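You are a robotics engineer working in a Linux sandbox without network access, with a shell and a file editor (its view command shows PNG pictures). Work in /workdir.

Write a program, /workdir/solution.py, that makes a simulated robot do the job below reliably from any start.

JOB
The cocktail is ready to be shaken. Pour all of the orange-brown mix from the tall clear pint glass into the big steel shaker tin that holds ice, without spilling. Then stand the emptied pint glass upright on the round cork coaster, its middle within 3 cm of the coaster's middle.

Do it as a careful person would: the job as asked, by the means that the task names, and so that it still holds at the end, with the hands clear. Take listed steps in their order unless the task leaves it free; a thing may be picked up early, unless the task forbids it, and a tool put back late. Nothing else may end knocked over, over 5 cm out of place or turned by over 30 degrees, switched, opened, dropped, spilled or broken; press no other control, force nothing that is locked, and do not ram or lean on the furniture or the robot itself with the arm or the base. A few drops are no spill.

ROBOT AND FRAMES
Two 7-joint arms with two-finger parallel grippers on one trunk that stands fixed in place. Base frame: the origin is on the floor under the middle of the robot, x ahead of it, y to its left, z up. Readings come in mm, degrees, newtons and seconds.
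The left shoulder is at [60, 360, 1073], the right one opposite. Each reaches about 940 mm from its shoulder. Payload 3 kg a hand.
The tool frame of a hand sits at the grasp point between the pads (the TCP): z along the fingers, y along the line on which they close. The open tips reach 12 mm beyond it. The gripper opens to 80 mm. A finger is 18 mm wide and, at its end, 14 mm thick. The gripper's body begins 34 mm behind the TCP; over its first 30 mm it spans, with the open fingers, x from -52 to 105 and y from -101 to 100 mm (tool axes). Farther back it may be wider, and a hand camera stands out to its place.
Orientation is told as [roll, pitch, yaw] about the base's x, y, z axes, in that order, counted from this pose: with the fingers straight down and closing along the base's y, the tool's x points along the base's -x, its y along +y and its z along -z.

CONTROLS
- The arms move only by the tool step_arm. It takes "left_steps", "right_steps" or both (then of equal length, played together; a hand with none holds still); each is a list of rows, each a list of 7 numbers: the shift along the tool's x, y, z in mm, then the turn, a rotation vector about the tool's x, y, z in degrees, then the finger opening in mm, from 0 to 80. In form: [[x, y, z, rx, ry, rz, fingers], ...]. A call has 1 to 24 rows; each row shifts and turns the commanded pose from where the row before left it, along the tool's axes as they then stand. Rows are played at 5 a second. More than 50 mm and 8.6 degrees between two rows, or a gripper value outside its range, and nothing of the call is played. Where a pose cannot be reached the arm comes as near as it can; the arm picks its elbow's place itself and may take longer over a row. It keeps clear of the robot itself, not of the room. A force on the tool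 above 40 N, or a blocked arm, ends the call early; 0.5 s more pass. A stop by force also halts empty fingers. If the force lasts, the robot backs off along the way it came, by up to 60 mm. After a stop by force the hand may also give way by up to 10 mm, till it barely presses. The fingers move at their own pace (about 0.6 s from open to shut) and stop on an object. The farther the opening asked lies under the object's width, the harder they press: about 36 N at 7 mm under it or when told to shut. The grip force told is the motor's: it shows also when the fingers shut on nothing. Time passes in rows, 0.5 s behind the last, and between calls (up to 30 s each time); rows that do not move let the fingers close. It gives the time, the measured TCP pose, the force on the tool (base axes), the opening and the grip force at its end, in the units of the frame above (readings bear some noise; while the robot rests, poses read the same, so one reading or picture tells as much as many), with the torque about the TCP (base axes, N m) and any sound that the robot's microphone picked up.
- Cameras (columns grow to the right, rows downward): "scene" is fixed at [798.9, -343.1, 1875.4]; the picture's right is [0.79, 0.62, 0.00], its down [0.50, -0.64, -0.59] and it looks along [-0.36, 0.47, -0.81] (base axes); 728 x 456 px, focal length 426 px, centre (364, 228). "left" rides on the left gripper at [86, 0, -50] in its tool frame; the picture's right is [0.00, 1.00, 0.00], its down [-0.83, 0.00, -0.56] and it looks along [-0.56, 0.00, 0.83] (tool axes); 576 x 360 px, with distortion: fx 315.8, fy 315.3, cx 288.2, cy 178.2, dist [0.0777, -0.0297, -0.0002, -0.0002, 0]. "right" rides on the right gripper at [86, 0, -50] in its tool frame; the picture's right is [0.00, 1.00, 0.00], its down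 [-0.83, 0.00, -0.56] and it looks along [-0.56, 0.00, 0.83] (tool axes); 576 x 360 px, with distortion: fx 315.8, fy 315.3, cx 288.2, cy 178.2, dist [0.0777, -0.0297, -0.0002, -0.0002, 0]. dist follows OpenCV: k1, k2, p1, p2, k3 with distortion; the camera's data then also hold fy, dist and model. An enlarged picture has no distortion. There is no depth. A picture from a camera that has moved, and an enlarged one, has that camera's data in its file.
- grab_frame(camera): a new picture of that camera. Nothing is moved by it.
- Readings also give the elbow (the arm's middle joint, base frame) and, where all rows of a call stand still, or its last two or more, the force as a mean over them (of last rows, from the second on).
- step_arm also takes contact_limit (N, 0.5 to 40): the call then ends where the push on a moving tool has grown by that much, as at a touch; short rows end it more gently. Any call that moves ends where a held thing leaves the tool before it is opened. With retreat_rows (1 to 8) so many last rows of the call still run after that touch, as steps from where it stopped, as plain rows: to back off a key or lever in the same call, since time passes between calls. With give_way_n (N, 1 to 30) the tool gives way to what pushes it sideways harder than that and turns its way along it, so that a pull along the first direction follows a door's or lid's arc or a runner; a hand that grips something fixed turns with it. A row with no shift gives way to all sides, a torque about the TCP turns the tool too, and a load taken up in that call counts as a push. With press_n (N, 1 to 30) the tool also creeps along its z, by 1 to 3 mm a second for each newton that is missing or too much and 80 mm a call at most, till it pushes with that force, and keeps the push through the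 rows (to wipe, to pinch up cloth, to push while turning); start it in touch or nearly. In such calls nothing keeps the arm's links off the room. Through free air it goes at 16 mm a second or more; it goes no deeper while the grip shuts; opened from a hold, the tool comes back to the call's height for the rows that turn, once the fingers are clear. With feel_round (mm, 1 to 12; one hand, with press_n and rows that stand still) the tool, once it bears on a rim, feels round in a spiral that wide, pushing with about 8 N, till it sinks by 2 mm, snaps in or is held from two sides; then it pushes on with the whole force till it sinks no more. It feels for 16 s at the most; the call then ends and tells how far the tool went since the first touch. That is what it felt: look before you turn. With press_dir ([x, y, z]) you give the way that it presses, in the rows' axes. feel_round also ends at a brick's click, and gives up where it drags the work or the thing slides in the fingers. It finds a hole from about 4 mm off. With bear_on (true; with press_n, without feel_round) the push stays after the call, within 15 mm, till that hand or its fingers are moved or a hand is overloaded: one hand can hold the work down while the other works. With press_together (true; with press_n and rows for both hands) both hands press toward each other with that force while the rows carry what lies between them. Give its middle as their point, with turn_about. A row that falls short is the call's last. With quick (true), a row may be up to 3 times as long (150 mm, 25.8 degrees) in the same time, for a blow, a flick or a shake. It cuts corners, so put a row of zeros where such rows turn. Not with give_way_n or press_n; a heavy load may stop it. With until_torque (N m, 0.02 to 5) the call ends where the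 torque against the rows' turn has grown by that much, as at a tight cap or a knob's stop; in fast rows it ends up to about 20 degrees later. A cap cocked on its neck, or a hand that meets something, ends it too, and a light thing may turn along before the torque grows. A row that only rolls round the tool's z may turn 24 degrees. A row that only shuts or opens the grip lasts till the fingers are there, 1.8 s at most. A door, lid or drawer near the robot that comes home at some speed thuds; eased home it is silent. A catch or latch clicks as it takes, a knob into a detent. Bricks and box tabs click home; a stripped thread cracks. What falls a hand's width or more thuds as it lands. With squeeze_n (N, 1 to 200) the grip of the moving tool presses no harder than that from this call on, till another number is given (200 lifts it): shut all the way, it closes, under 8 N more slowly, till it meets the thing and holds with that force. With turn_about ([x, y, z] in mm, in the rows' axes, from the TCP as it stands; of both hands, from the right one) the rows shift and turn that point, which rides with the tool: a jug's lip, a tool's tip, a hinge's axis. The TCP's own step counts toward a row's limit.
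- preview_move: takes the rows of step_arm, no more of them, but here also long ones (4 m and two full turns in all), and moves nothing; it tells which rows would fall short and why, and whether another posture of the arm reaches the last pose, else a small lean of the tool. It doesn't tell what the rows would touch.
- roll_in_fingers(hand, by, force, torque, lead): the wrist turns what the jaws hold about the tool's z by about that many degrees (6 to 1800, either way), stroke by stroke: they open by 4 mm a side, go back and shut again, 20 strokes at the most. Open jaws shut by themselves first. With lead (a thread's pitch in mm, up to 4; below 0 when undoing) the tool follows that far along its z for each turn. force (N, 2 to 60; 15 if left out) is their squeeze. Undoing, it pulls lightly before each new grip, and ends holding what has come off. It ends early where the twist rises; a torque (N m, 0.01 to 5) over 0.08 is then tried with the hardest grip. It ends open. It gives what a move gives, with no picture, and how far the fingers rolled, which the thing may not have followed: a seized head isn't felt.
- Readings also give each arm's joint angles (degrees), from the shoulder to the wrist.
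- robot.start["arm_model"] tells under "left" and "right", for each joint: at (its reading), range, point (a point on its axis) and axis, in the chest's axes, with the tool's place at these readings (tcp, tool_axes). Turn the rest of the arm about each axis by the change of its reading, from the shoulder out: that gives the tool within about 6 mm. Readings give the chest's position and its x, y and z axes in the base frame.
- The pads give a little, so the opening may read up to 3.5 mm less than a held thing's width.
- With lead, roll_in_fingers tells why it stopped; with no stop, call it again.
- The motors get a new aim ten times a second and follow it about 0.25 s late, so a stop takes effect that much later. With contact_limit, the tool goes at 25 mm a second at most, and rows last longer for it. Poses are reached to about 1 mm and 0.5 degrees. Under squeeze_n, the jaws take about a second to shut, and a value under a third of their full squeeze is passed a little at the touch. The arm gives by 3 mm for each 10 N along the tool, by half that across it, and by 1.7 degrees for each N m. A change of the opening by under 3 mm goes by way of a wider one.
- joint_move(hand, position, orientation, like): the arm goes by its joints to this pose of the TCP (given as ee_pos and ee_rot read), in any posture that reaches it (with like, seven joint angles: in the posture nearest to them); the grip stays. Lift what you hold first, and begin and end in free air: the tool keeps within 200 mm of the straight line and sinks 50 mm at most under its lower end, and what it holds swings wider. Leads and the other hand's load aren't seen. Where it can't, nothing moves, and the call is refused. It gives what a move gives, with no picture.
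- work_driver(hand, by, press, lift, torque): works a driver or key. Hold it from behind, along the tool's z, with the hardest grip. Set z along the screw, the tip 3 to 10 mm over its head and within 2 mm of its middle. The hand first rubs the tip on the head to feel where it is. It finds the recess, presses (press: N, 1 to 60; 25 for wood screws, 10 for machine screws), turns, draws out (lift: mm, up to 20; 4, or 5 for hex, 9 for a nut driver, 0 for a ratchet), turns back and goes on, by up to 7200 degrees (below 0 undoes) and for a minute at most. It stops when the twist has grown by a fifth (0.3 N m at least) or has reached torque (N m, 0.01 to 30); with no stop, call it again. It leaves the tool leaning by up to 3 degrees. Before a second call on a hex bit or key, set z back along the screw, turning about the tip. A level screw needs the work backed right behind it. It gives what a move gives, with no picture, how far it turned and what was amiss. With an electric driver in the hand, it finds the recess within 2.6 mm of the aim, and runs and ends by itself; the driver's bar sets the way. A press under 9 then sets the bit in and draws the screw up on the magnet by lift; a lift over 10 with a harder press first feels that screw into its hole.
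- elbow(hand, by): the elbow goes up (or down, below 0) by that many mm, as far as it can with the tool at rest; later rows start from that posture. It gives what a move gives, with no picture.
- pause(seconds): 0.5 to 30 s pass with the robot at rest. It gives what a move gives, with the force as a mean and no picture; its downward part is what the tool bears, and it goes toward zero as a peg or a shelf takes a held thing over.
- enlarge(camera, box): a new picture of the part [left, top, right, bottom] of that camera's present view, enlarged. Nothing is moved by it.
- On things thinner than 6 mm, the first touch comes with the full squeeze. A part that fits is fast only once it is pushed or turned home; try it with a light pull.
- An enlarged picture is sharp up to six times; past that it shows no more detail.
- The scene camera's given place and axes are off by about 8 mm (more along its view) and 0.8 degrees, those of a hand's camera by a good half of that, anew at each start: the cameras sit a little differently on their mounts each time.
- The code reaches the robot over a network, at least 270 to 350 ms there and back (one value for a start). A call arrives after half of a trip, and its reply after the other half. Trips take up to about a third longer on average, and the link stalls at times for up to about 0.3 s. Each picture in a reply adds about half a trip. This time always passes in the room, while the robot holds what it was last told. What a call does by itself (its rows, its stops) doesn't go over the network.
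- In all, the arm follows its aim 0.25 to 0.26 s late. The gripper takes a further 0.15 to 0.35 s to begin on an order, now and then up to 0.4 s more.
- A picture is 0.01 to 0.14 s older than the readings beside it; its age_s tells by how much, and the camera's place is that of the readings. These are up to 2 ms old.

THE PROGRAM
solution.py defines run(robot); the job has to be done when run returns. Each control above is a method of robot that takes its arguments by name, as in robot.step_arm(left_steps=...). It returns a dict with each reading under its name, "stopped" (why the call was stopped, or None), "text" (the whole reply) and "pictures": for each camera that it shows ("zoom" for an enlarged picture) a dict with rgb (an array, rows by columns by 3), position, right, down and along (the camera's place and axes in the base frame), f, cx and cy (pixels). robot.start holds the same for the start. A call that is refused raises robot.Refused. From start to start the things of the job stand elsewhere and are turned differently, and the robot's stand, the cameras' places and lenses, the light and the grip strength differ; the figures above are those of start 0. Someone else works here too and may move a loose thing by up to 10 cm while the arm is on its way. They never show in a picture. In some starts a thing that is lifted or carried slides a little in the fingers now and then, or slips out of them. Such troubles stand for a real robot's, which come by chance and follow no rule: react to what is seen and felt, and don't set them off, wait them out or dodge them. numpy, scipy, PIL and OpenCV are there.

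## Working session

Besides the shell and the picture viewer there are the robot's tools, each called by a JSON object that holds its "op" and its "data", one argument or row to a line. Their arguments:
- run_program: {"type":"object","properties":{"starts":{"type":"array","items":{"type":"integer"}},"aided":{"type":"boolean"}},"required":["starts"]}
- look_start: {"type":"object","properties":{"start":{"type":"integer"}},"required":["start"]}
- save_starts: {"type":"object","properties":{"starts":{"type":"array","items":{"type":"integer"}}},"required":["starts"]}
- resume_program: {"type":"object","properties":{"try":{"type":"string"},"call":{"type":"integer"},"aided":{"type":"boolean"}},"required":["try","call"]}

Start 0 reads:
time_s: 0.0
left_ee_pos: [350.6, 213.6, 1457.0]
left_ee_rot: [0.0, 0.0, 0.0]
left_force: [-1.1, 0.4, -0.3]
left_torque: [-0.04, -0.01, 0.04]
left_finger_gap: 80.0
left_gripper_force: 0.1
left_joint angles: [11.1, -23.8, 9.1, 82.3, 4.3, 121.2, 21.7]
left_elbow: [6.4, 356.6, 1395.2]
right_ee_pos: [313.2, -121.4, 1459.3]
right_ee_rot: [0.0, 0.0, 0.1]
right_force: [0.2, -0.6, -0.3]
right_torque: [0.0, -0.02, 0.0]
right_finger_gap: 80.0
right_gripper_force: 0.0
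right_joint angles: [35.4, -19.6, 5.0, 78.6, 2.0, 120.9, 41.1]
right_elbow: [31.9, -369.7, 1399.8]
chest position: [0.1, 0.1, 1073.1]
chest axes: [[1.0, 0.0004, 0.0], [-0.0004, 1.0, 0.0], [0.0, 0.0, 1.0]]
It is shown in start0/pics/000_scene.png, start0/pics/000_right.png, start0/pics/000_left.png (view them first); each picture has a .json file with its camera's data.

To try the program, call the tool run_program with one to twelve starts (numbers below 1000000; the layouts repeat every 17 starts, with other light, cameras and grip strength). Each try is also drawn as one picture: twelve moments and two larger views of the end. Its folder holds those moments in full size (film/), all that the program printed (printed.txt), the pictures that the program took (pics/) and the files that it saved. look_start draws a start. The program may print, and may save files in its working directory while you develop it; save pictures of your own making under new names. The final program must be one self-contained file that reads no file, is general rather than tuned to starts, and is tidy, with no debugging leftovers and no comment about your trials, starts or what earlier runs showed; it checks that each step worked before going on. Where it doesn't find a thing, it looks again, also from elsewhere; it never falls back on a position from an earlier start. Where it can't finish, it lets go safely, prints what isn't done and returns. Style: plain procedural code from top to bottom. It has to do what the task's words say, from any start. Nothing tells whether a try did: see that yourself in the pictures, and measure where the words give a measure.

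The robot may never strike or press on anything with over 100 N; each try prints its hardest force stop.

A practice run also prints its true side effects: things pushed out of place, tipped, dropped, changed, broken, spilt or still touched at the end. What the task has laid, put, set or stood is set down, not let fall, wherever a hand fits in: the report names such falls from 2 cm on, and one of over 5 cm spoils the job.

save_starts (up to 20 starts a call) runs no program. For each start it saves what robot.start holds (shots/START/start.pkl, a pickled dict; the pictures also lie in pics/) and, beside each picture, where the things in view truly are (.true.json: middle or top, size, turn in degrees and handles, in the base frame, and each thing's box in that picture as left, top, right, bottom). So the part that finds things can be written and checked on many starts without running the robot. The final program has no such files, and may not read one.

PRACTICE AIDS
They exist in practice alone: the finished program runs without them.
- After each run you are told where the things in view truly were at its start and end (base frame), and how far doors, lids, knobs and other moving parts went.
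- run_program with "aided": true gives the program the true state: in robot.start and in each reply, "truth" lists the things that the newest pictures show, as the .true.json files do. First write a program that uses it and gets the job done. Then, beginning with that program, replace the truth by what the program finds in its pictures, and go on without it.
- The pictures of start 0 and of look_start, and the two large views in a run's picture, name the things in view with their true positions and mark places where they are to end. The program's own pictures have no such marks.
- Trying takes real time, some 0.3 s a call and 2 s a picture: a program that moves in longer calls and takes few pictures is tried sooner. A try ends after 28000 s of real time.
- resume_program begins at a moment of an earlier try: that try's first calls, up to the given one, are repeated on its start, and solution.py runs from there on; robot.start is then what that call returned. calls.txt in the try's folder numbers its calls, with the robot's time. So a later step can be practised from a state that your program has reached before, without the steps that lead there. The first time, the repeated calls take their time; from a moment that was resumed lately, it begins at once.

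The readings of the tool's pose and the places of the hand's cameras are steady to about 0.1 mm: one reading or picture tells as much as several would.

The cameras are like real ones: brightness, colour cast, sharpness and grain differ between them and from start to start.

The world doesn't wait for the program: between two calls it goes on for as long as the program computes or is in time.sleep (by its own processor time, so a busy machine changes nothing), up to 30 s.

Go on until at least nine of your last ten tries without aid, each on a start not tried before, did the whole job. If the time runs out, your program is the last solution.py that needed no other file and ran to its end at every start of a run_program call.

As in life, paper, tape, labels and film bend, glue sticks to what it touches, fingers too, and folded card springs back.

```bash
cd /workdir; ls -laR . | head -50; cat start0/pics/*.json; nproc; free -g; python3 -c "import numpy, scipy, cv2, PIL; print(numpy.__version__, scipy.__version__, cv2.__version__, PIL.__version__)"
```

```text
.:
total 16
drwxr-xr-x  4 agent agent 4096 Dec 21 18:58 .
drwxr-xr-x 22 root  root  4096 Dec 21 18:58 ..
drwxr-xr-x  2 agent agent 4096 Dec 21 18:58 pics
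drwxr-xr-x  3 agent agent 4096 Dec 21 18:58 start0

./pics:
total 8
drwxr-xr-x 2 agent agent 4096 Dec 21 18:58 .
drwxr-xr-x 4 agent agent 4096 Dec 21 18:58 ..

./start0:
total 12
drwxr-xr-x 3 agent agent 4096 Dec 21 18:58 .
drwxr-xr-x 4 agent agent 4096 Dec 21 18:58 ..
drwxr-xr-x 2 agent agent 4096 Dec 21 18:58 pics

./start0/pics:
total 1244
drwxr-xr-x 2 agent agent   4096 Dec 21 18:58 .
drwxr-xr-x 3 agent agent   4096 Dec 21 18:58 ..
-rw-r--r-- 1 agent agent    274 Jan  1  1970 000_left.json
-rw-r--r-- 1 agent agent 355814 Jan  1  1970 000_left.png
-rw-r--r-- 1 agent agent    271 Jan  1  1970 000_right.json
-rw-r--r-- 1 agent agent 310818 Jan  1  1970 000_right.png
-rw-r--r-- 1 agent agent    195 Jan  1  1970 000_scene.json
-rw-r--r-- 1 agent agent 584328 Jan  1  1970 000_scene.png
{"position": [264.8, 214.7, 1506.8], "right": [0.0002, 1.0, -0.0013], "down": [0.8273, 0.0005, 0.5617], "along": [0.5617, -0.0011, -0.8273], "f": 315.8, "cx": 288.2, "cy": 178.2, "fy": 315.3, "dist": [0.0777, -0.0297, -0.0002, -0.0002, 0], "model": "radial", "age_s": 0.036}{"position": [227.4, -121.5, 1509.7], "right": [0.0006, 1.0, -0.0008], "down": [0.8274, -0.0, 0.5615], "along": [0.5615, -0.001, -0.8274], "f": 315.8, "cx": 288.2, "cy": 178.2, "fy": 315.3, "dist": [0.0777, -0.0297, -0.0002, -0.0002, 0], "model": "radial", "age_s": 0.03}{"position": [798.9, -343.1, 1875.4], "right": [0.7878, 0.6159, 0.0], "down": [0.4971, -0.6359, -0.5903], "along": [-0.3635, 0.465, -0.8072], "f": 425.6, "cx": 364.0, "cy": 228.0, "age_s": 0.096}2
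               total        used        free      shared  buff/cache   available
Mem:               3           0           3           0           0           3
Swap:              0           0           0
2.3.5 1.16.1 4.12.0 12.3.0
```

View /workdir/start0/pics/000_scene.png

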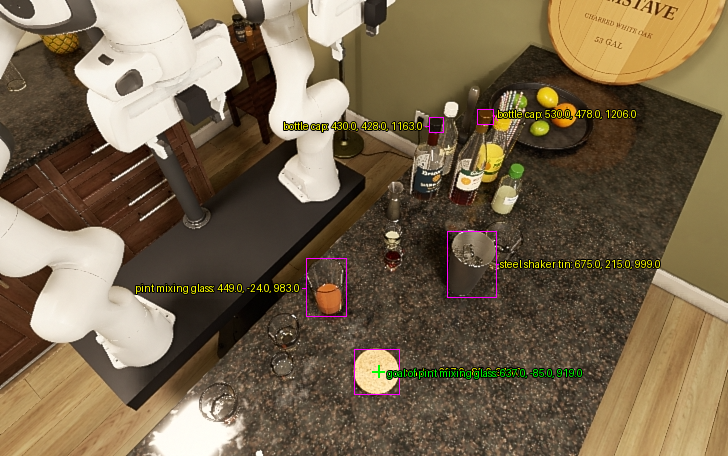

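View /workdir/start0/pics/000_left.png

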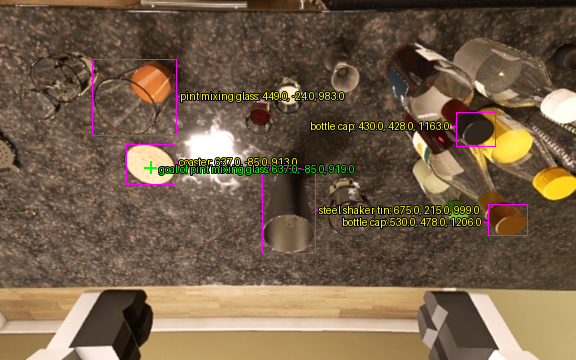

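View /workdir/start0/pics/000_right.png

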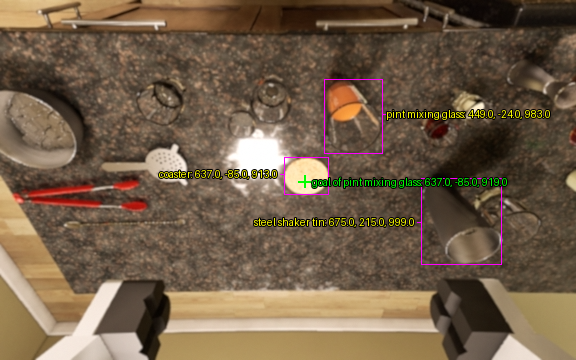

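{"op": "save_starts", "data": {
  "starts": [0,1,2,3,4,5,6,7,8,9,10,11,12,13,14,15,16]
}}

```text
shots/0: start.pkl, pics/000_scene.true.json, pics/000_right.true.json, pics/000_left.true.json
shots/1: start.pkl, pics/000_scene.true.json, pics/000_right.true.json, pics/000_left.true.json
shots/2: start.pkl, pics/000_scene.true.json, pics/000_right.true.json, pics/000_left.true.json
shots/3: start.pkl, pics/000_scene.true.json, pics/000_right.true.json, pics/000_left.true.json
shots/4: start.pkl, pics/000_scene.true.json, pics/000_right.true.json, pics/000_left.true.json
shots/5: start.pkl, pics/000_scene.true.json, pics/000_right.true.json, pics/000_left.true.json
shots/6: start.pkl, pics/000_scene.true.json, pics/000_right.true.json, pics/000_left.true.json
shots/7: start.pkl, pics/000_scene.true.json, pics/000_right.true.json, pics/000_left.true.json
shots/8: start.pkl, pics/000_scene.true.json, pics/000_right.true.json, pics/000_left.true.json
shots/9: start.pkl, pics/000_scene.true.json, pics/000_right.true.json, pics/000_left.true.json
shots/10: start.pkl, pics/000_scene.true.json, pics/000_right.true.json, pics/000_left.true.json
shots/11: start.pkl, pics/000_scene.true.json, pics/000_right.true.json, pics/000_left.true.json
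shots/12: start.pkl, pics/000_scene.true.json, pics/000_right.true.json, pics/000_left.true.json
shots/13: start.pkl, pics/000_scene.true.json, pics/000_right.true.json, pics/000_left.true.json
shots/14: start.pkl, pics/000_scene.true.json, pics/000_right.true.json, pics/000_left.true.json
shots/15: start.pkl, pics/000_scene.true.json, pics/000_right.true.json, pics/000_left.true.json
shots/16: start.pkl, pics/000_scene.true.json, pics/000_right.true.json, pics/000_left.true.json
```

```bash
cd /workdir; ls shots/0/pics; cat shots/0/pics/*.true.json; python3 -c "
import pickle
d=pickle.load(open('shots/0/start.pkl','rb'))
for k,v in d.items():
    if k=='pictures':
        for c,p in v.items(): print(c,{a:(b if a!='rgb' else b.shape) for a,b in p.items()})
    else: print(repr(k),v)
"
```

```text
000_left.json
000_left.png
000_left.true.json
000_right.json
000_right.png
000_right.true.json
000_scene.json
000_scene.png
000_scene.true.json
{"time_s": 0.0, "things": [{"name": "pint mixing glass", "centre": [449.0, -24.0, 983.0], "size": [87.0, 87.0, 147.0], "yaw": 57.0, "tilt": 0, "foot_top_z": [910.0, 1057.0], "box": [92, 59, 176, 135]}, {"name": "steel shaker tin", "centre": [675.0, 215.0, 999.0], "size": [97.0, 97.0, 178.0], "yaw": 90.0, "tilt": 0, "foot_top_z": [910.0, 1088.0], "box": [262, 168, 315, 253]}, {"name": "coaster", "centre": [637.0, -85.0, 913.0], "size": [100.0, 100.0, 6.0], "yaw": 76.0, "tilt": 0, "foot_top_z": [910.0, 916.0], "box": [126, 144, 175, 184]}, {"name": "bottle cap", "centre": [430.0, 428.0, 1163.0], "size": [33.0, 33.0, 20.0], "yaw": 68.0, "tilt": 0, "foot_top_z": [1153.0, 1173.0], "box": [456, 112, 495, 146]}, {"name": "bottle cap", "centre": [530.0, 478.0, 1206.0], "size": [33.0, 33.0, 20.0], "yaw": 60.0, "tilt": 0, "foot_top_z": [1196.0,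 1216.0], "box": [488, 204, 527, 235]}]}{"time_s": 0.0, "things": [{"name": "pint mixing glass", "centre": [449.0, -24.0, 983.0], "size": [87.0, 87.0, 147.0], "yaw": 57.0, "tilt": 0, "foot_top_z": [910.0, 1057.0], "box": [324, 79, 382, 153]}, {"name": "steel shaker tin", "centre": [675.0, 215.0, 999.0], "size": [97.0, 97.0, 178.0], "yaw": 90.0, "tilt": 0, "foot_top_z": [910.0, 1088.0], "box": [421, 178, 501, 264]}, {"name": "coaster", "centre": [637.0, -85.0, 913.0], "size": [100.0, 100.0, 6.0], "yaw": 76.0, "tilt": 0, "foot_top_z": [910.0, 916.0], "box": [284, 157, 328, 194]}, {"name": "bottle cap", "centre": [430.0, 428.0, 1163.0], "size": [33.0, 33.0, 20.0], "yaw": 68.0, "tilt": 0, "foot_top_z": [1153.0, 1173.0]}, {"name": "bottle cap", "centre": [530.0, 478.0, 1206.0], "size": [33.0, 33.0, 20.0], "yaw": 60.0, "tilt": 0, "foot_top_z": [1196.0, 1216.0]}]}{"time_s": 0.0, "things": [{"name": "pint mixing glass", "centre": [449.0, -24.0, 983.0], "size": [87.0, 87.0, 147.0], "yaw": 57.0, "tilt": 0, "foot_top_z": [910.0, 1057.0], "box": [306, 258, 346, 316]}, {"name": "steel shaker tin", "centre": [675.0, 215.0, 999.0], "size": [97.0, 97.0, 178.0], "yaw": 90.0, "tilt": 0, "foot_top_z": [910.0, 1088.0], "box": [447, 231, 496, 297]}, {"name": "coaster", "centre": [637.0, -85.0, 913.0], "size": [100.0, 100.0, 6.0], "yaw": 76.0, "tilt": 0, "foot_top_z": [910.0, 916.0], "box": [354, 349, 399, 394]}, {"name": "bottle cap", "centre": [430.0, 428.0, 1163.0], "size": [33.0, 33.0, 20.0], "yaw": 68.0, "tilt": 0, "foot_top_z": [1153.0, 1173.0], "box": [429, 117, 443, 132]}, {"name": "bottle cap", "centre": [530.0, 478.0, 1206.0], "size": [33.0, 33.0, 20.0], "yaw": 60.0, "tilt": 0, "foot_top_z": [1196.0, 1216.0], "box": [477, 109, 493, 124]}]}'stopped' None
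'text' time_s: 0.0
left_ee_pos: [350.6, 213.6, 1457.0]
left_ee_rot: [0.0, 0.0, 0.0]
left_force: [-1.1, 0.4, -0.3]
left_torque: [-0.04, -0.01, 0.04]
left_finger_gap: 80.0
left_gripper_force: 0.1
left_joint angles: [11.1, -23.8, 9.1, 82.3, 4.3, 121.2, 21.7]
left_elbow: [6.4, 356.6, 1395.2]
right_ee_pos: [313.2, -121.4, 1459.3]
right_ee_rot: [0.0, 0.0, 0.1]
right_force: [0.2, -0.6, -0.3]
right_torque: [0.0, -0.02, 0.0]
right_finger_gap: 80.0
right_gripper_force: 0.0
right_joint angles: [35.4, -19.6, 5.0, 78.6, 2.0, 120.9, 41.1]
right_elbow: [31.9, -369.7, 1399.8]
chest position: [0.1, 0.1, 1073.1]
chest axes: [[1.0, 0.0004, 0.0], [-0.0004, 1.0, 0.0], [0.0, 0.0, 1.0]]
'time_s' 0.0
'left_ee_pos' [350.6, 213.6, 1457.0]
'left_ee_rot' [0.0, 0.0, 0.0]
'left_force' [-1.1, 0.4, -0.3]
'left_torque' [-0.04, -0.01, 0.04]
'left_finger_gap' 80.0
'left_gripper_force' 0.1
'left_joint angles' [11.1, -23.8, 9.1, 82.3, 4.3, 121.2, 21.7]
'left_elbow' [6.4, 356.6, 1395.2]
'right_ee_pos' [313.2, -121.4, 1459.3]
'right_ee_rot' [0.0, 0.0, 0.1]
'right_force' [0.2, -0.6, -0.3]
'right_torque' [0.0, -0.02, 0.0]
'right_finger_gap' 80.0
'right_gripper_force' 0.0
'right_joint angles' [35.4, -19.6, 5.0, 78.6, 2.0, 120.9, 41.1]
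'right_elbow' [31.9, -369.7, 1399.8]
'chest position' [0.1, 0.1, 1073.1]
'chest axes' [[1.0, 0.0004, 0.0], [-0.0004, 1.0, 0.0], [0.0, 0.0, 1.0]]
scene {'position': array([ 798.9, -343.1, 1875.4]), 'right': array([0.7878, 0.6159, 0.    ]), 'down': array([ 0.4971, -0.6359, -0.5903]), 'along': array([-0.3635,  0.465 , -0.8072]), 'f': 425.6, 'cx': 364.0, 'cy': 228.0, 'age_s': 0.096, 'rgb': (456, 728, 3)}
right {'position': array([ 227.4, -121.5, 1509.7]), 'right': array([ 6.e-04,  1.e+00, -8.e-04]), 'down': array([ 0.8274, -0.    ,  0.5615]), 'along': array([ 0.5615, -0.001 , -0.8274]), 'f': 315.8, 'cx': 288.2, 'cy': 178.2, 'fy': 315.3, 'dist': array([ 0.0777, -0.0297, -0.0002, -0.0002,  0.    ]), 'model': 'radial', 'age_s': 0.03, 'rgb': (360, 576, 3)}
left {'position': array([ 264.8,  214.7, 1506.8]), 'right': array([ 2.0e-04,  1.0e+00, -1.3e-03]), 'down': array([8.273e-01, 5.000e-04, 5.617e-01]), 'along': array([ 0.5617, -0.0011, -0.8273]), 'f': 315.8, 'cx': 288.2, 'cy': 178.2, 'fy': 315.3, 'dist': array([ 0.0777, -0.0297, -0.0002, -0.0002,  0.    ]), 'model': 'radial', 'age_s': 0.036, 'rgb': (360, 576, 3)}
'arm_model' {'left': {'at': [11.12, -23.79, 9.12, 82.28, 4.3, 121.17, 21.72], 'range': [[-164.0, 164.0], [-99.0, 99.0], [-164.0, 164.0], [6.0, 174.0], [-164.0, 164.0], [-33.0, 179.0], [-209.0, 119.0]], 'point': [[60.0, 360.0, 0.0], [60.0, 360.0, 0.0], [-65.1, 384.6, 289.2], [5.6, 357.4, 322.0], [269.0, 246.0, 591.2], [269.0, 246.0, 591.2], [350.7, 213.4, 484.2]], 'axis': [[0.0, 0.0, -1.0], [0.1928, 0.9812, 0.0], [0.3958, -0.0778, -0.915], [0.3327, 0.9409, 0.0639], [-0.795, 0.3162, -0.5176], [0.3698, 0.9291, -0.0003], [0.0002, 0.0003, 1.0]], 'slides': [False, False, False, False, False, False, False], 'tcp': [350.7, 213.4, 384.2], 'tool_axes': [[-1.0, -0.0003, 0.0002], [-0.0003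, 1.0, -0.0003], [-0.0002, -0.0003, -1.0]]}, 'right': {'at': [35.36, -19.57, 5.04, 78.56, 1.99, 120.93, 41.1], 'range': [[-164.0, 164.0], [-99.0, 99.0], [-164.0, 164.0], [6.0, 174.0], [-164.0, 164.0], [-33.0, 179.0], [-209.0, 119.0]], 'point': [[60.0, -360.0, 0.0], [60.0, -360.0, 0.0], [-26.3, -421.3, 297.7], [32.6, -370.5, 325.3], [247.0, -179.7, 593.4], [247.0, -179.7, 593.4], [313.2, -121.8, 486.3]], 'axis': [[0.0, 0.0, 1.0], [-0.5787, 0.8156, 0.0], [-0.2732, -0.1939, 0.9422], [-0.6439, 0.7645, -0.0294], [0.6463, 0.5641, 0.5139], [-0.6578, 0.7532, 0.0004], [-0.0003, 0.0002, -1.0]], 'slides': [False, False, False, False, False, False, False], 'tcp': [313.2, -121.7, 386.3], 'tool_axes': [[-1.0, -0.0005, 0.0003], [-0.0005, 1.0, 0.0002], [-0.0003, 0.0002, -1.0]]}}
```

```bash
cd /workdir; mkdir -p dev; cat > dev/summ.py <<'E'
import pickle, json, glob, numpy as np, cv2
for s in range(17):
    d=pickle.load(open(f'shots/{s}/start.pkl','rb'))
    th={}
    for c in ['scene','left','right']:
        for t in json.load(open(f'shots/{s}/pics/000_{c}.true.json'))['things']:
            th.setdefault((t['name'],tuple(t['centre'])),t)
    print(s, d['left_ee_pos'], d['right_ee_pos'], d['chest position'], d['pictures']['scene']['position'],d['pictures']['scene']['f'])
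    for k,t in th.items(): print('    ',t['name'],t['centre'],t['size'],t['foot_top_z'])
ims=[pickle.load(open(f'shots/{s}/start.pkl','rb'))['pictures']['scene']['rgb'][...,::-1].copy() for s in range(17)]
for i,im in enumerate(ims): cv2.putText(im,str(i),(10,40),0,1.2,(0,255,0),2)
ims.append(ims[0]*0)
for k in range(3):
    a=ims[6*k:6*k+6]
    cv2.imwrite(f'dev/m{k}.png',np.vstack([np.hstack(a[i:i+2]) for i in (0,2,4)]))
E
python3 dev/summ.py
```

```text
0 [350.6, 213.6, 1457.0] [313.2, -121.4, 1459.3] [0.1, 0.1, 1073.1] [ 798.9 -343.1 1875.4] 425.6
     pint mixing glass [449.0, -24.0, 983.0] [87.0, 87.0, 147.0] [910.0, 1057.0]
     steel shaker tin [675.0, 215.0, 999.0] [97.0, 97.0, 178.0] [910.0, 1088.0]
     coaster [637.0, -85.0, 913.0] [100.0, 100.0, 6.0] [910.0, 916.0]
     bottle cap [430.0, 428.0, 1163.0] [33.0, 33.0, 20.0] [1153.0, 1173.0]
     bottle cap [530.0, 478.0, 1206.0] [33.0, 33.0, 20.0] [1196.0, 1216.0]
1 [312.0, 124.7, 1450.8] [371.2, -174.8, 1440.1] [0.1, 0.0, 1073.0] [ 768.3 -644.7 1593.4] 416.1
     pint mixing glass [470.0, -26.0, 983.0] [87.0, 87.0, 147.0] [910.0, 1057.0]
     steel shaker tin [675.0, 215.0, 999.0] [97.0, 97.0, 178.0] [910.0, 1088.0]
     coaster [588.0, -147.0, 913.0] [100.0, 100.0, 6.0] [910.0, 916.0]
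     bottle cap [430.0, 428.0, 1163.0] [33.0, 33.0, 20.0] [1153.0, 1173.0]
2 [438.2, 208.4, 1364.7] [451.9, -360.0, 1364.6] [0.1, -0.1, 1072.8] [ 890.5 -629.5 1655. ] 416.0
     pint mixing glass [441.0, -7.0, 983.0] [87.0, 87.0, 147.0] [910.0, 1057.0]
     steel shaker tin [625.0, 215.0, 999.0] [97.0, 97.0, 178.0] [910.0, 1088.0]
     coaster [562.0, -214.0, 913.0] [100.0, 100.0, 6.0] [910.0, 916.0]
     bottle cap [380.0, 428.0, 1163.0] [33.0, 33.0, 20.0] [1153.0, 1173.0]
     bottle cap [480.0, 478.0, 1206.0] [33.0, 33.0, 20.0] [1196.0, 1216.0]
     ice cube [617.0, 219.0, 1049.0] [22.0, 22.0, 22.0] [1031.0, 1067.0]
     ice cube [607.0, 192.0, 1040.0] [22.0, 22.0, 22.0] [1027.0, 1053.0]
     ice cube [609.0, 240.0, 1034.0] [22.0, 22.0, 22.0] [1022.0, 1047.0]
     ice cube [631.0, 219.0, 1029.0] [22.0, 22.0, 22.0] [1012.0, 1046.0]
     bottle cap [365.0, 538.0, 1136.0] [33.0, 33.0, 20.0] [1126.0, 1146.0]
     ice cube [651.0, 218.0, 1019.0] [22.0, 22.0, 22.0] [1002.0, 1037.0]
     ice cube [638.0, 239.0, 1009.0] [22.0, 22.0, 22.0] [993.0, 1025.0]
     ice cube [639.0, 193.0, 1008.0] [22.0, 22.0, 22.0] [990.0, 1025.0]
     steel jigger [362.0, 297.0, 971.0] [44.0, 44.0, 122.0] [910.0, 1032.0]
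     tall dark rum bottle [380.0, 428.0, 1040.0] [84.0, 84.0, 260.0] [910.0, 1170.0]
     lime shot glass [416.0, 214.0, 943.0] [53.0, 53.0, 66.0] [910.0, 976.0]
3 [374.5, 168.3, 1427.7] [386.5, -137.6, 1436.3] [0.1, 0.1, 1073.0] [1023.3  325.1 1846.8] 510.9
     pint mixing glass [660.0, 104.0, 983.0] [87.0, 87.0, 147.0] [910.0, 1057.0]
     steel shaker tin [675.0, 265.0, 999.0] [97.0, 97.0, 178.0] [910.0, 1088.0]
     coaster [607.0, -216.0, 913.0] [100.0, 100.0, 6.0] [910.0, 916.0]
     bottle cap [430.0, 478.0, 1163.0] [33.0, 33.0, 20.0] [1153.0, 1173.0]
     bottle cap [530.0, 528.0, 1206.0] [33.0, 33.0, 20.0] [1196.0, 1216.0]
4 [380.2, 301.4, 1418.8] [462.1, -148.5, 1368.8] [0.1, 0.0, 1073.1] [ 995.9   87.8 1860. ] 534.1
     pint mixing glass [399.0, 75.0, 983.0] [87.0, 87.0, 147.0] [910.0, 1057.0]
     steel shaker tin [625.0, 265.0, 999.0] [97.0, 97.0, 178.0] [910.0, 1088.0]
     coaster [639.0, -24.0, 913.0] [100.0, 100.0, 6.0] [910.0, 916.0]
     bottle cap [380.0, 478.0, 1163.0] [33.0, 33.0, 20.0] [1153.0, 1173.0]
     bottle cap [480.0, 528.0, 1206.0] [33.0, 33.0, 20.0] [1196.0, 1216.0]
     bottle cap [365.0, 588.0, 1136.0] [33.0, 33.0, 20.0] [1126.0, 1146.0]
     syrup shot glass [431.0, -161.0, 943.0] [53.0, 53.0, 66.0] [910.0, 976.0]
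     small rocks glass [384.0, -106.0, 949.0] [74.0, 74.0, 79.0] [910.0, 989.0]
     ice cube [617.0, 270.0, 1049.0] [22.0, 22.0, 22.0] [1031.0, 1067.0]
     ice cube [597.0, 265.0, 1034.0] [22.0, 22.0, 22.0] [1022.0, 1046.0]
     ice cube [607.0, 242.0, 1040.0] [22.0, 22.0, 22.0] [1027.0, 1053.0]
     ice cube [609.0, 291.0, 1034.0] [22.0, 22.0, 22.0] [1022.0, 1047.0]
     tall dark rum bottle [380.0, 478.0, 1040.0] [84.0, 84.0, 260.0] [910.0, 1170.0]
5 [370.5, 176.8, 1444.1] [467.1, -131.5, 1362.3] [0.1, -0.0, 1073.1] [ 822.8 -433.8 1873.5] 427.9
     pint mixing glass [701.0, 15.0, 983.0] [87.0, 87.0, 147.0] [910.0, 1057.0]
     steel shaker tin [725.0, 215.0, 999.0] [97.0, 97.0, 178.0] [910.0, 1088.0]
     coaster [733.0, -125.0, 913.0] [100.0, 100.0, 6.0] [910.0, 916.0]
     bottle cap [480.0, 428.0, 1163.0] [33.0, 33.0, 20.0] [1153.0, 1173.0]
     small rocks glass [484.0, -156.0, 949.0] [74.0, 74.0, 79.0] [910.0, 989.0]
     bottle cap [580.0, 478.0, 1206.0] [33.0, 33.0, 20.0] [1196.0, 1216.0]
     syrup shot glass [531.0, -211.0, 943.0] [53.0, 53.0, 66.0] [910.0, 976.0]
6 [420.7, 241.7, 1437.0] [310.1, -130.2, 1467.3] [-0.0, -0.0, 1073.0] [ 798.2  541.9 1802. ] 464.1
     pint mixing glass [447.0, 50.0, 983.0] [87.0, 87.0, 147.0] [910.0, 1057.0]
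     steel shaker tin [675.0, 215.0, 999.0] [97.0, 97.0, 178.0] [910.0, 1088.0]
     coaster [612.0, -123.0, 913.0] [100.0, 100.0, 6.0] [910.0, 916.0]
     bottle cap [430.0, 428.0, 1163.0] [33.0, 33.0, 20.0] [1153.0, 1173.0]
     bottle cap [530.0, 478.0, 1206.0] [33.0, 33.0, 20.0] [1196.0, 1216.0]
     bottle cap [415.0, 538.0, 1136.0] [33.0, 33.0, 20.0] [1126.0, 1146.0]
7 [454.7, 169.2, 1364.5] [371.4, -175.0, 1449.1] [0.0, 0.0, 1072.9] [ 898.4  810.7 2039. ] 626.4
     pint mixing glass [407.0, -36.0, 983.0] [87.0, 87.0, 147.0] [910.0, 1057.0]
     steel shaker tin [675.0, 215.0, 999.0] [97.0, 97.0, 178.0] [910.0, 1088.0]
     coaster [645.0, -204.0, 913.0] [100.0, 100.0, 6.0] [910.0, 916.0]
     bottle cap [430.0, 428.0, 1163.0] [33.0, 33.0, 20.0] [1153.0, 1173.0]
     bottle cap [530.0, 478.0, 1206.0] [33.0, 33.0, 20.0] [1196.0, 1216.0]
     ice cube [657.0, 192.0, 1040.0] [22.0, 22.0, 22.0] [1027.0, 1053.0]
     ice cube [667.0, 220.0, 1049.0] [22.0, 22.0, 22.0] [1031.0, 1067.0]
     ice cube [647.0, 215.0, 1034.0] [22.0, 22.0, 22.0] [1022.0, 1046.0]
     ice cube [681.0, 219.0, 1029.0] [22.0, 22.0, 22.0] [1012.0, 1046.0]
     steel jigger [412.0, 298.0, 971.0] [44.0, 44.0, 122.0] [910.0, 1032.0]
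     ice cube [701.0, 219.0, 1019.0] [22.0, 22.0, 22.0] [1002.0, 1037.0]
     ice cube [689.0, 193.0, 1008.0] [22.0, 22.0, 22.0] [990.0, 1025.0]
     lime shot glass [466.0, 214.0, 943.0] [53.0, 53.0, 66.0] [910.0, 976.0]
     red bitter shot glass [505.0, 161.0, 943.0] [53.0, 53.0, 66.0] [910.0, 976.0]
     ice cube [688.0, 239.0, 1009.0] [22.0, 22.0, 22.0] [993.0, 1025.0]
     bottle cap [415.0, 538.0, 1136.0] [33.0, 33.0, 20.0] [1126.0, 1146.0]
8 [301.2, 148.8, 1464.0] [363.2, -191.0, 1461.4] [0.1, -0.2, 1072.9] [ 867.2  507.1 1782. ] 465.0
     pint mixing glass [522.0, -34.0, 983.0] [87.0, 87.0, 147.0] [910.0, 1057.0]
     steel shaker tin [675.0, 215.0, 999.0] [97.0, 97.0, 178.0] [910.0, 1088.0]
     coaster [599.0, -193.0, 913.0] [100.0, 100.0, 6.0] [910.0, 916.0]
     bottle cap [430.0, 428.0, 1163.0] [33.0, 33.0, 20.0] [1153.0, 1173.0]
9 [389.7, 288.8, 1452.0] [400.2, -91.6, 1402.4] [-0.0, 0.1, 1072.9] [  54.1  641.  1652.5] 626.4
     pint mixing glass [437.0, 42.0, 983.0] [87.0, 87.0, 147.0] [910.0, 1057.0]
     steel shaker tin [675.0, 215.0, 999.0] [97.0, 97.0, 178.0] [910.0, 1088.0]
     coaster [595.0, 26.0, 913.0] [100.0, 100.0, 6.0] [910.0, 916.0]
     bottle cap [430.0, 428.0, 1163.0] [33.0, 33.0, 20.0] [1153.0, 1173.0]
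     bottle cap [530.0, 478.0, 1206.0] [33.0, 33.0, 20.0] [1196.0, 1216.0]
     bottle cap [415.0, 538.0, 1136.0] [33.0, 33.0, 20.0] [1126.0, 1146.0]
10 [409.8, 259.8, 1432.5] [506.6, -135.2, 1364.1] [0.1, -0.0, 1073.1] [1017.5  181.1 1805.7] 581.9
     pint mixing glass [607.0, 92.0, 983.0] [87.0, 87.0, 147.0] [910.0, 1057.0]
     steel shaker tin [675.0, 215.0, 999.0] [97.0, 97.0, 178.0] [910.0, 1088.0]
     coaster [572.0, -54.0, 913.0] [100.0, 100.0, 6.0] [910.0, 916.0]
     bottle cap [430.0, 428.0, 1163.0] [33.0, 33.0, 20.0] [1153.0, 1173.0]
     bottle cap [530.0, 478.0, 1206.0] [33.0, 33.0, 20.0] [1196.0, 1216.0]
     bottle cap [415.0, 538.0, 1136.0] [33.0, 33.0, 20.0] [1126.0, 1146.0]
     small rocks glass [434.0, -156.0, 949.0] [74.0, 74.0, 79.0] [910.0, 989.0]
     syrup shot glass [481.0, -211.0, 943.0] [53.0, 53.0, 66.0] [910.0, 976.0]
11 [306.6, 137.1, 1455.6] [484.4, -194.1, 1380.9] [-0.2, -0.1, 1072.9] [ 682.4  743.1 1641. ] 615.4
     pint mixing glass [459.0, 52.0, 983.0] [87.0, 87.0, 147.0] [910.0, 1057.0]
     steel shaker tin [725.0, 165.0, 999.0] [97.0, 97.0, 178.0] [910.0, 1088.0]
     coaster [700.0, -144.0, 913.0] [100.0, 100.0, 6.0] [910.0, 916.0]
     bottle cap [480.0, 378.0, 1163.0] [33.0, 33.0, 20.0] [1153.0, 1173.0]
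     small rocks glass [484.0, -206.0, 949.0] [74.0, 74.0, 79.0] [910.0, 989.0]
     syrup shot glass [531.0, -261.0, 943.0] [53.0, 53.0, 66.0] [910.0, 976.0]
12 [314.6, 118.1, 1451.8] [500.0, -224.6, 1382.2] [0.2, -0.2, 1073.0] [ 766.7 -649.5 1717.4] 404.2
     pint mixing glass [632.0, 38.0, 983.0] [87.0, 87.0, 147.0] [910.0, 1057.0]
     steel shaker tin [675.0, 215.0, 999.0] [97.0, 97.0, 178.0] [910.0, 1088.0]
     coaster [602.0, -216.0, 913.0] [100.0, 100.0, 6.0] [910.0, 916.0]
     bottle cap [430.0, 428.0, 1163.0] [33.0, 33.0, 20.0] [1153.0, 1173.0]
     syrup shot glass [481.0, -211.0, 943.0] [53.0, 53.0, 66.0] [910.0, 976.0]
13 [400.2, 274.2, 1456.9] [402.1, -83.7, 1375.6] [-0.1, 0.0, 1072.9] [ 592.7  732.7 1756.7] 605.0
     pint mixing glass [433.0, 33.0, 983.0] [87.0, 87.0, 147.0] [910.0, 1057.0]
     steel shaker tin [725.0, 265.0, 999.0] [97.0, 97.0, 178.0] [910.0, 1088.0]
     coaster [606.0, 47.0, 913.0] [100.0, 100.0, 6.0] [910.0, 916.0]
     bottle cap [480.0, 478.0, 1163.0] [33.0, 33.0, 20.0] [1153.0, 1173.0]
     bottle cap [580.0, 528.0, 1206.0] [33.0, 33.0, 20.0] [1196.0, 1216.0]
     small rocks glass [484.0, -106.0, 949.0] [74.0, 74.0, 79.0] [910.0, 989.0]
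14 [504.4, 271.9, 1375.3] [451.8, -360.1, 1374.9] [0.0, 0.1, 1073.1] [1123.4   -7.2 1649.7] 525.8
     pint mixing glass [365.0, 46.0, 983.0] [87.0, 87.0, 147.0] [910.0, 1057.0]
     steel shaker tin [625.0, 165.0, 999.0] [97.0, 97.0, 178.0] [910.0, 1088.0]
     coaster [556.0, -186.0, 913.0] [100.0, 100.0, 6.0] [910.0, 916.0]
     bottle cap [480.0, 428.0, 1206.0] [33.0, 33.0, 20.0] [1196.0, 1216.0]
     bottle cap [385.0, 378.0, 1164.0] [33.0, 33.0, 20.0] [1154.0, 1174.0]
     bottle cap [365.0, 488.0, 1136.0] [33.0, 33.0, 20.0] [1126.0, 1146.0]
     ice cube [617.0, 169.0, 1049.0] [22.0, 22.0, 22.0] [1031.0, 1067.0]
     ice cube [609.0, 190.0, 1034.0] [22.0, 22.0, 22.0] [1022.0, 1047.0]
     ice cube [597.0, 165.0, 1034.0] [22.0, 22.0, 22.0] [1022.0, 1046.0]
     ice cube [607.0, 142.0, 1040.0] [22.0, 22.0, 22.0] [1027.0, 1053.0]
     bottle cap [590.0, 465.0, 1061.0] [33.0, 33.0, 20.0] [1051.0, 1071.0]
     bottle cap [490.0, 550.0, 1116.0] [42.0, 42.0, 20.0] [1106.0, 1126.0]
     red bitter bottle [480.0, 428.0, 1061.0] [74.0, 74.0, 303.0] [910.0, 1213.0]
     ice cube [631.0, 169.0, 1029.0] [22.0, 22.0, 22.0] [1012.0, 1046.0]
     ice cube [638.0, 189.0, 1009.0] [22.0, 22.0, 22.0] [993.0, 1025.0]
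     ice cube [651.0, 168.0, 1019.0] [22.0, 22.0, 22.0] [1002.0, 1037.0]
15 [310.0, 129.9, 1456.1] [449.1, -183.2, 1380.6] [-0.0, 0.1, 1072.9] [ 873.3 -667.7 1628.8] 416.3
     pint mixing glass [524.0, -33.0, 983.0] [87.0, 87.0, 147.0] [910.0, 1057.0]
     steel shaker tin [725.0, 215.0, 999.0] [97.0, 97.0, 178.0] [910.0, 1088.0]
     coaster [716.0, -143.0, 913.0] [100.0, 100.0, 6.0] [910.0, 916.0]
     small rocks glass [484.0, -156.0, 949.0] [74.0, 74.0, 79.0] [910.0, 989.0]
     bottle cap [480.0, 428.0, 1163.0] [33.0, 33.0, 20.0] [1153.0, 1173.0]
16 [488.5, 247.9, 1388.8] [452.0, -359.9, 1388.6] [0.1, -0.1, 1073.0] [ 999.5  -91.3 1893.7] 626.4
     pint mixing glass [528.0, 37.0, 983.0] [87.0, 87.0, 147.0] [910.0, 1057.0]
     steel shaker tin [625.0, 215.0, 999.0] [97.0, 97.0, 178.0] [910.0, 1088.0]
     coaster [609.0, -254.0, 913.0] [100.0, 100.0, 6.0] [910.0, 916.0]
     bottle cap [480.0, 478.0, 1206.0] [33.0, 33.0, 20.0] [1196.0, 1216.0]
     bottle cap [380.0, 428.0, 1163.0] [33.0, 33.0, 20.0] [1153.0, 1173.0]
     ice cube [617.0, 219.0, 1049.0] [22.0, 22.0, 22.0] [1031.0, 1067.0]
     ice cube [607.0, 192.0, 1040.0] [22.0, 22.0, 22.0] [1027.0, 1053.0]
     ice cube [597.0, 215.0, 1034.0] [22.0, 22.0, 22.0] [1022.0, 1046.0]
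     ice cube [609.0, 240.0, 1034.0] [22.0, 22.0, 22.0] [1022.0, 1047.0]
     ice cube [631.0, 219.0, 1029.0] [22.0, 22.0, 22.0] [1012.0, 1046.0]
     bottle cap [365.0, 538.0, 1136.0] [33.0, 33.0, 20.0] [1126.0, 1146.0]
     ice cube [651.0, 218.0, 1019.0] [22.0, 22.0, 22.0] [1002.0, 1037.0]
     ice cube [625.0, 214.0, 1007.0] [22.0, 22.0, 22.0] [991.0, 1023.0]
     ice cube [638.0, 239.0, 1009.0] [22.0, 22.0, 22.0] [993.0, 1025.0]
     ice cube [639.0, 193.0, 1008.0] [22.0, 22.0, 22.0] [990.0, 1025.0]
     red bitter bottle [480.0, 478.0, 1061.0] [74.0, 74.0, 303.0] [910.0, 1213.0]
```

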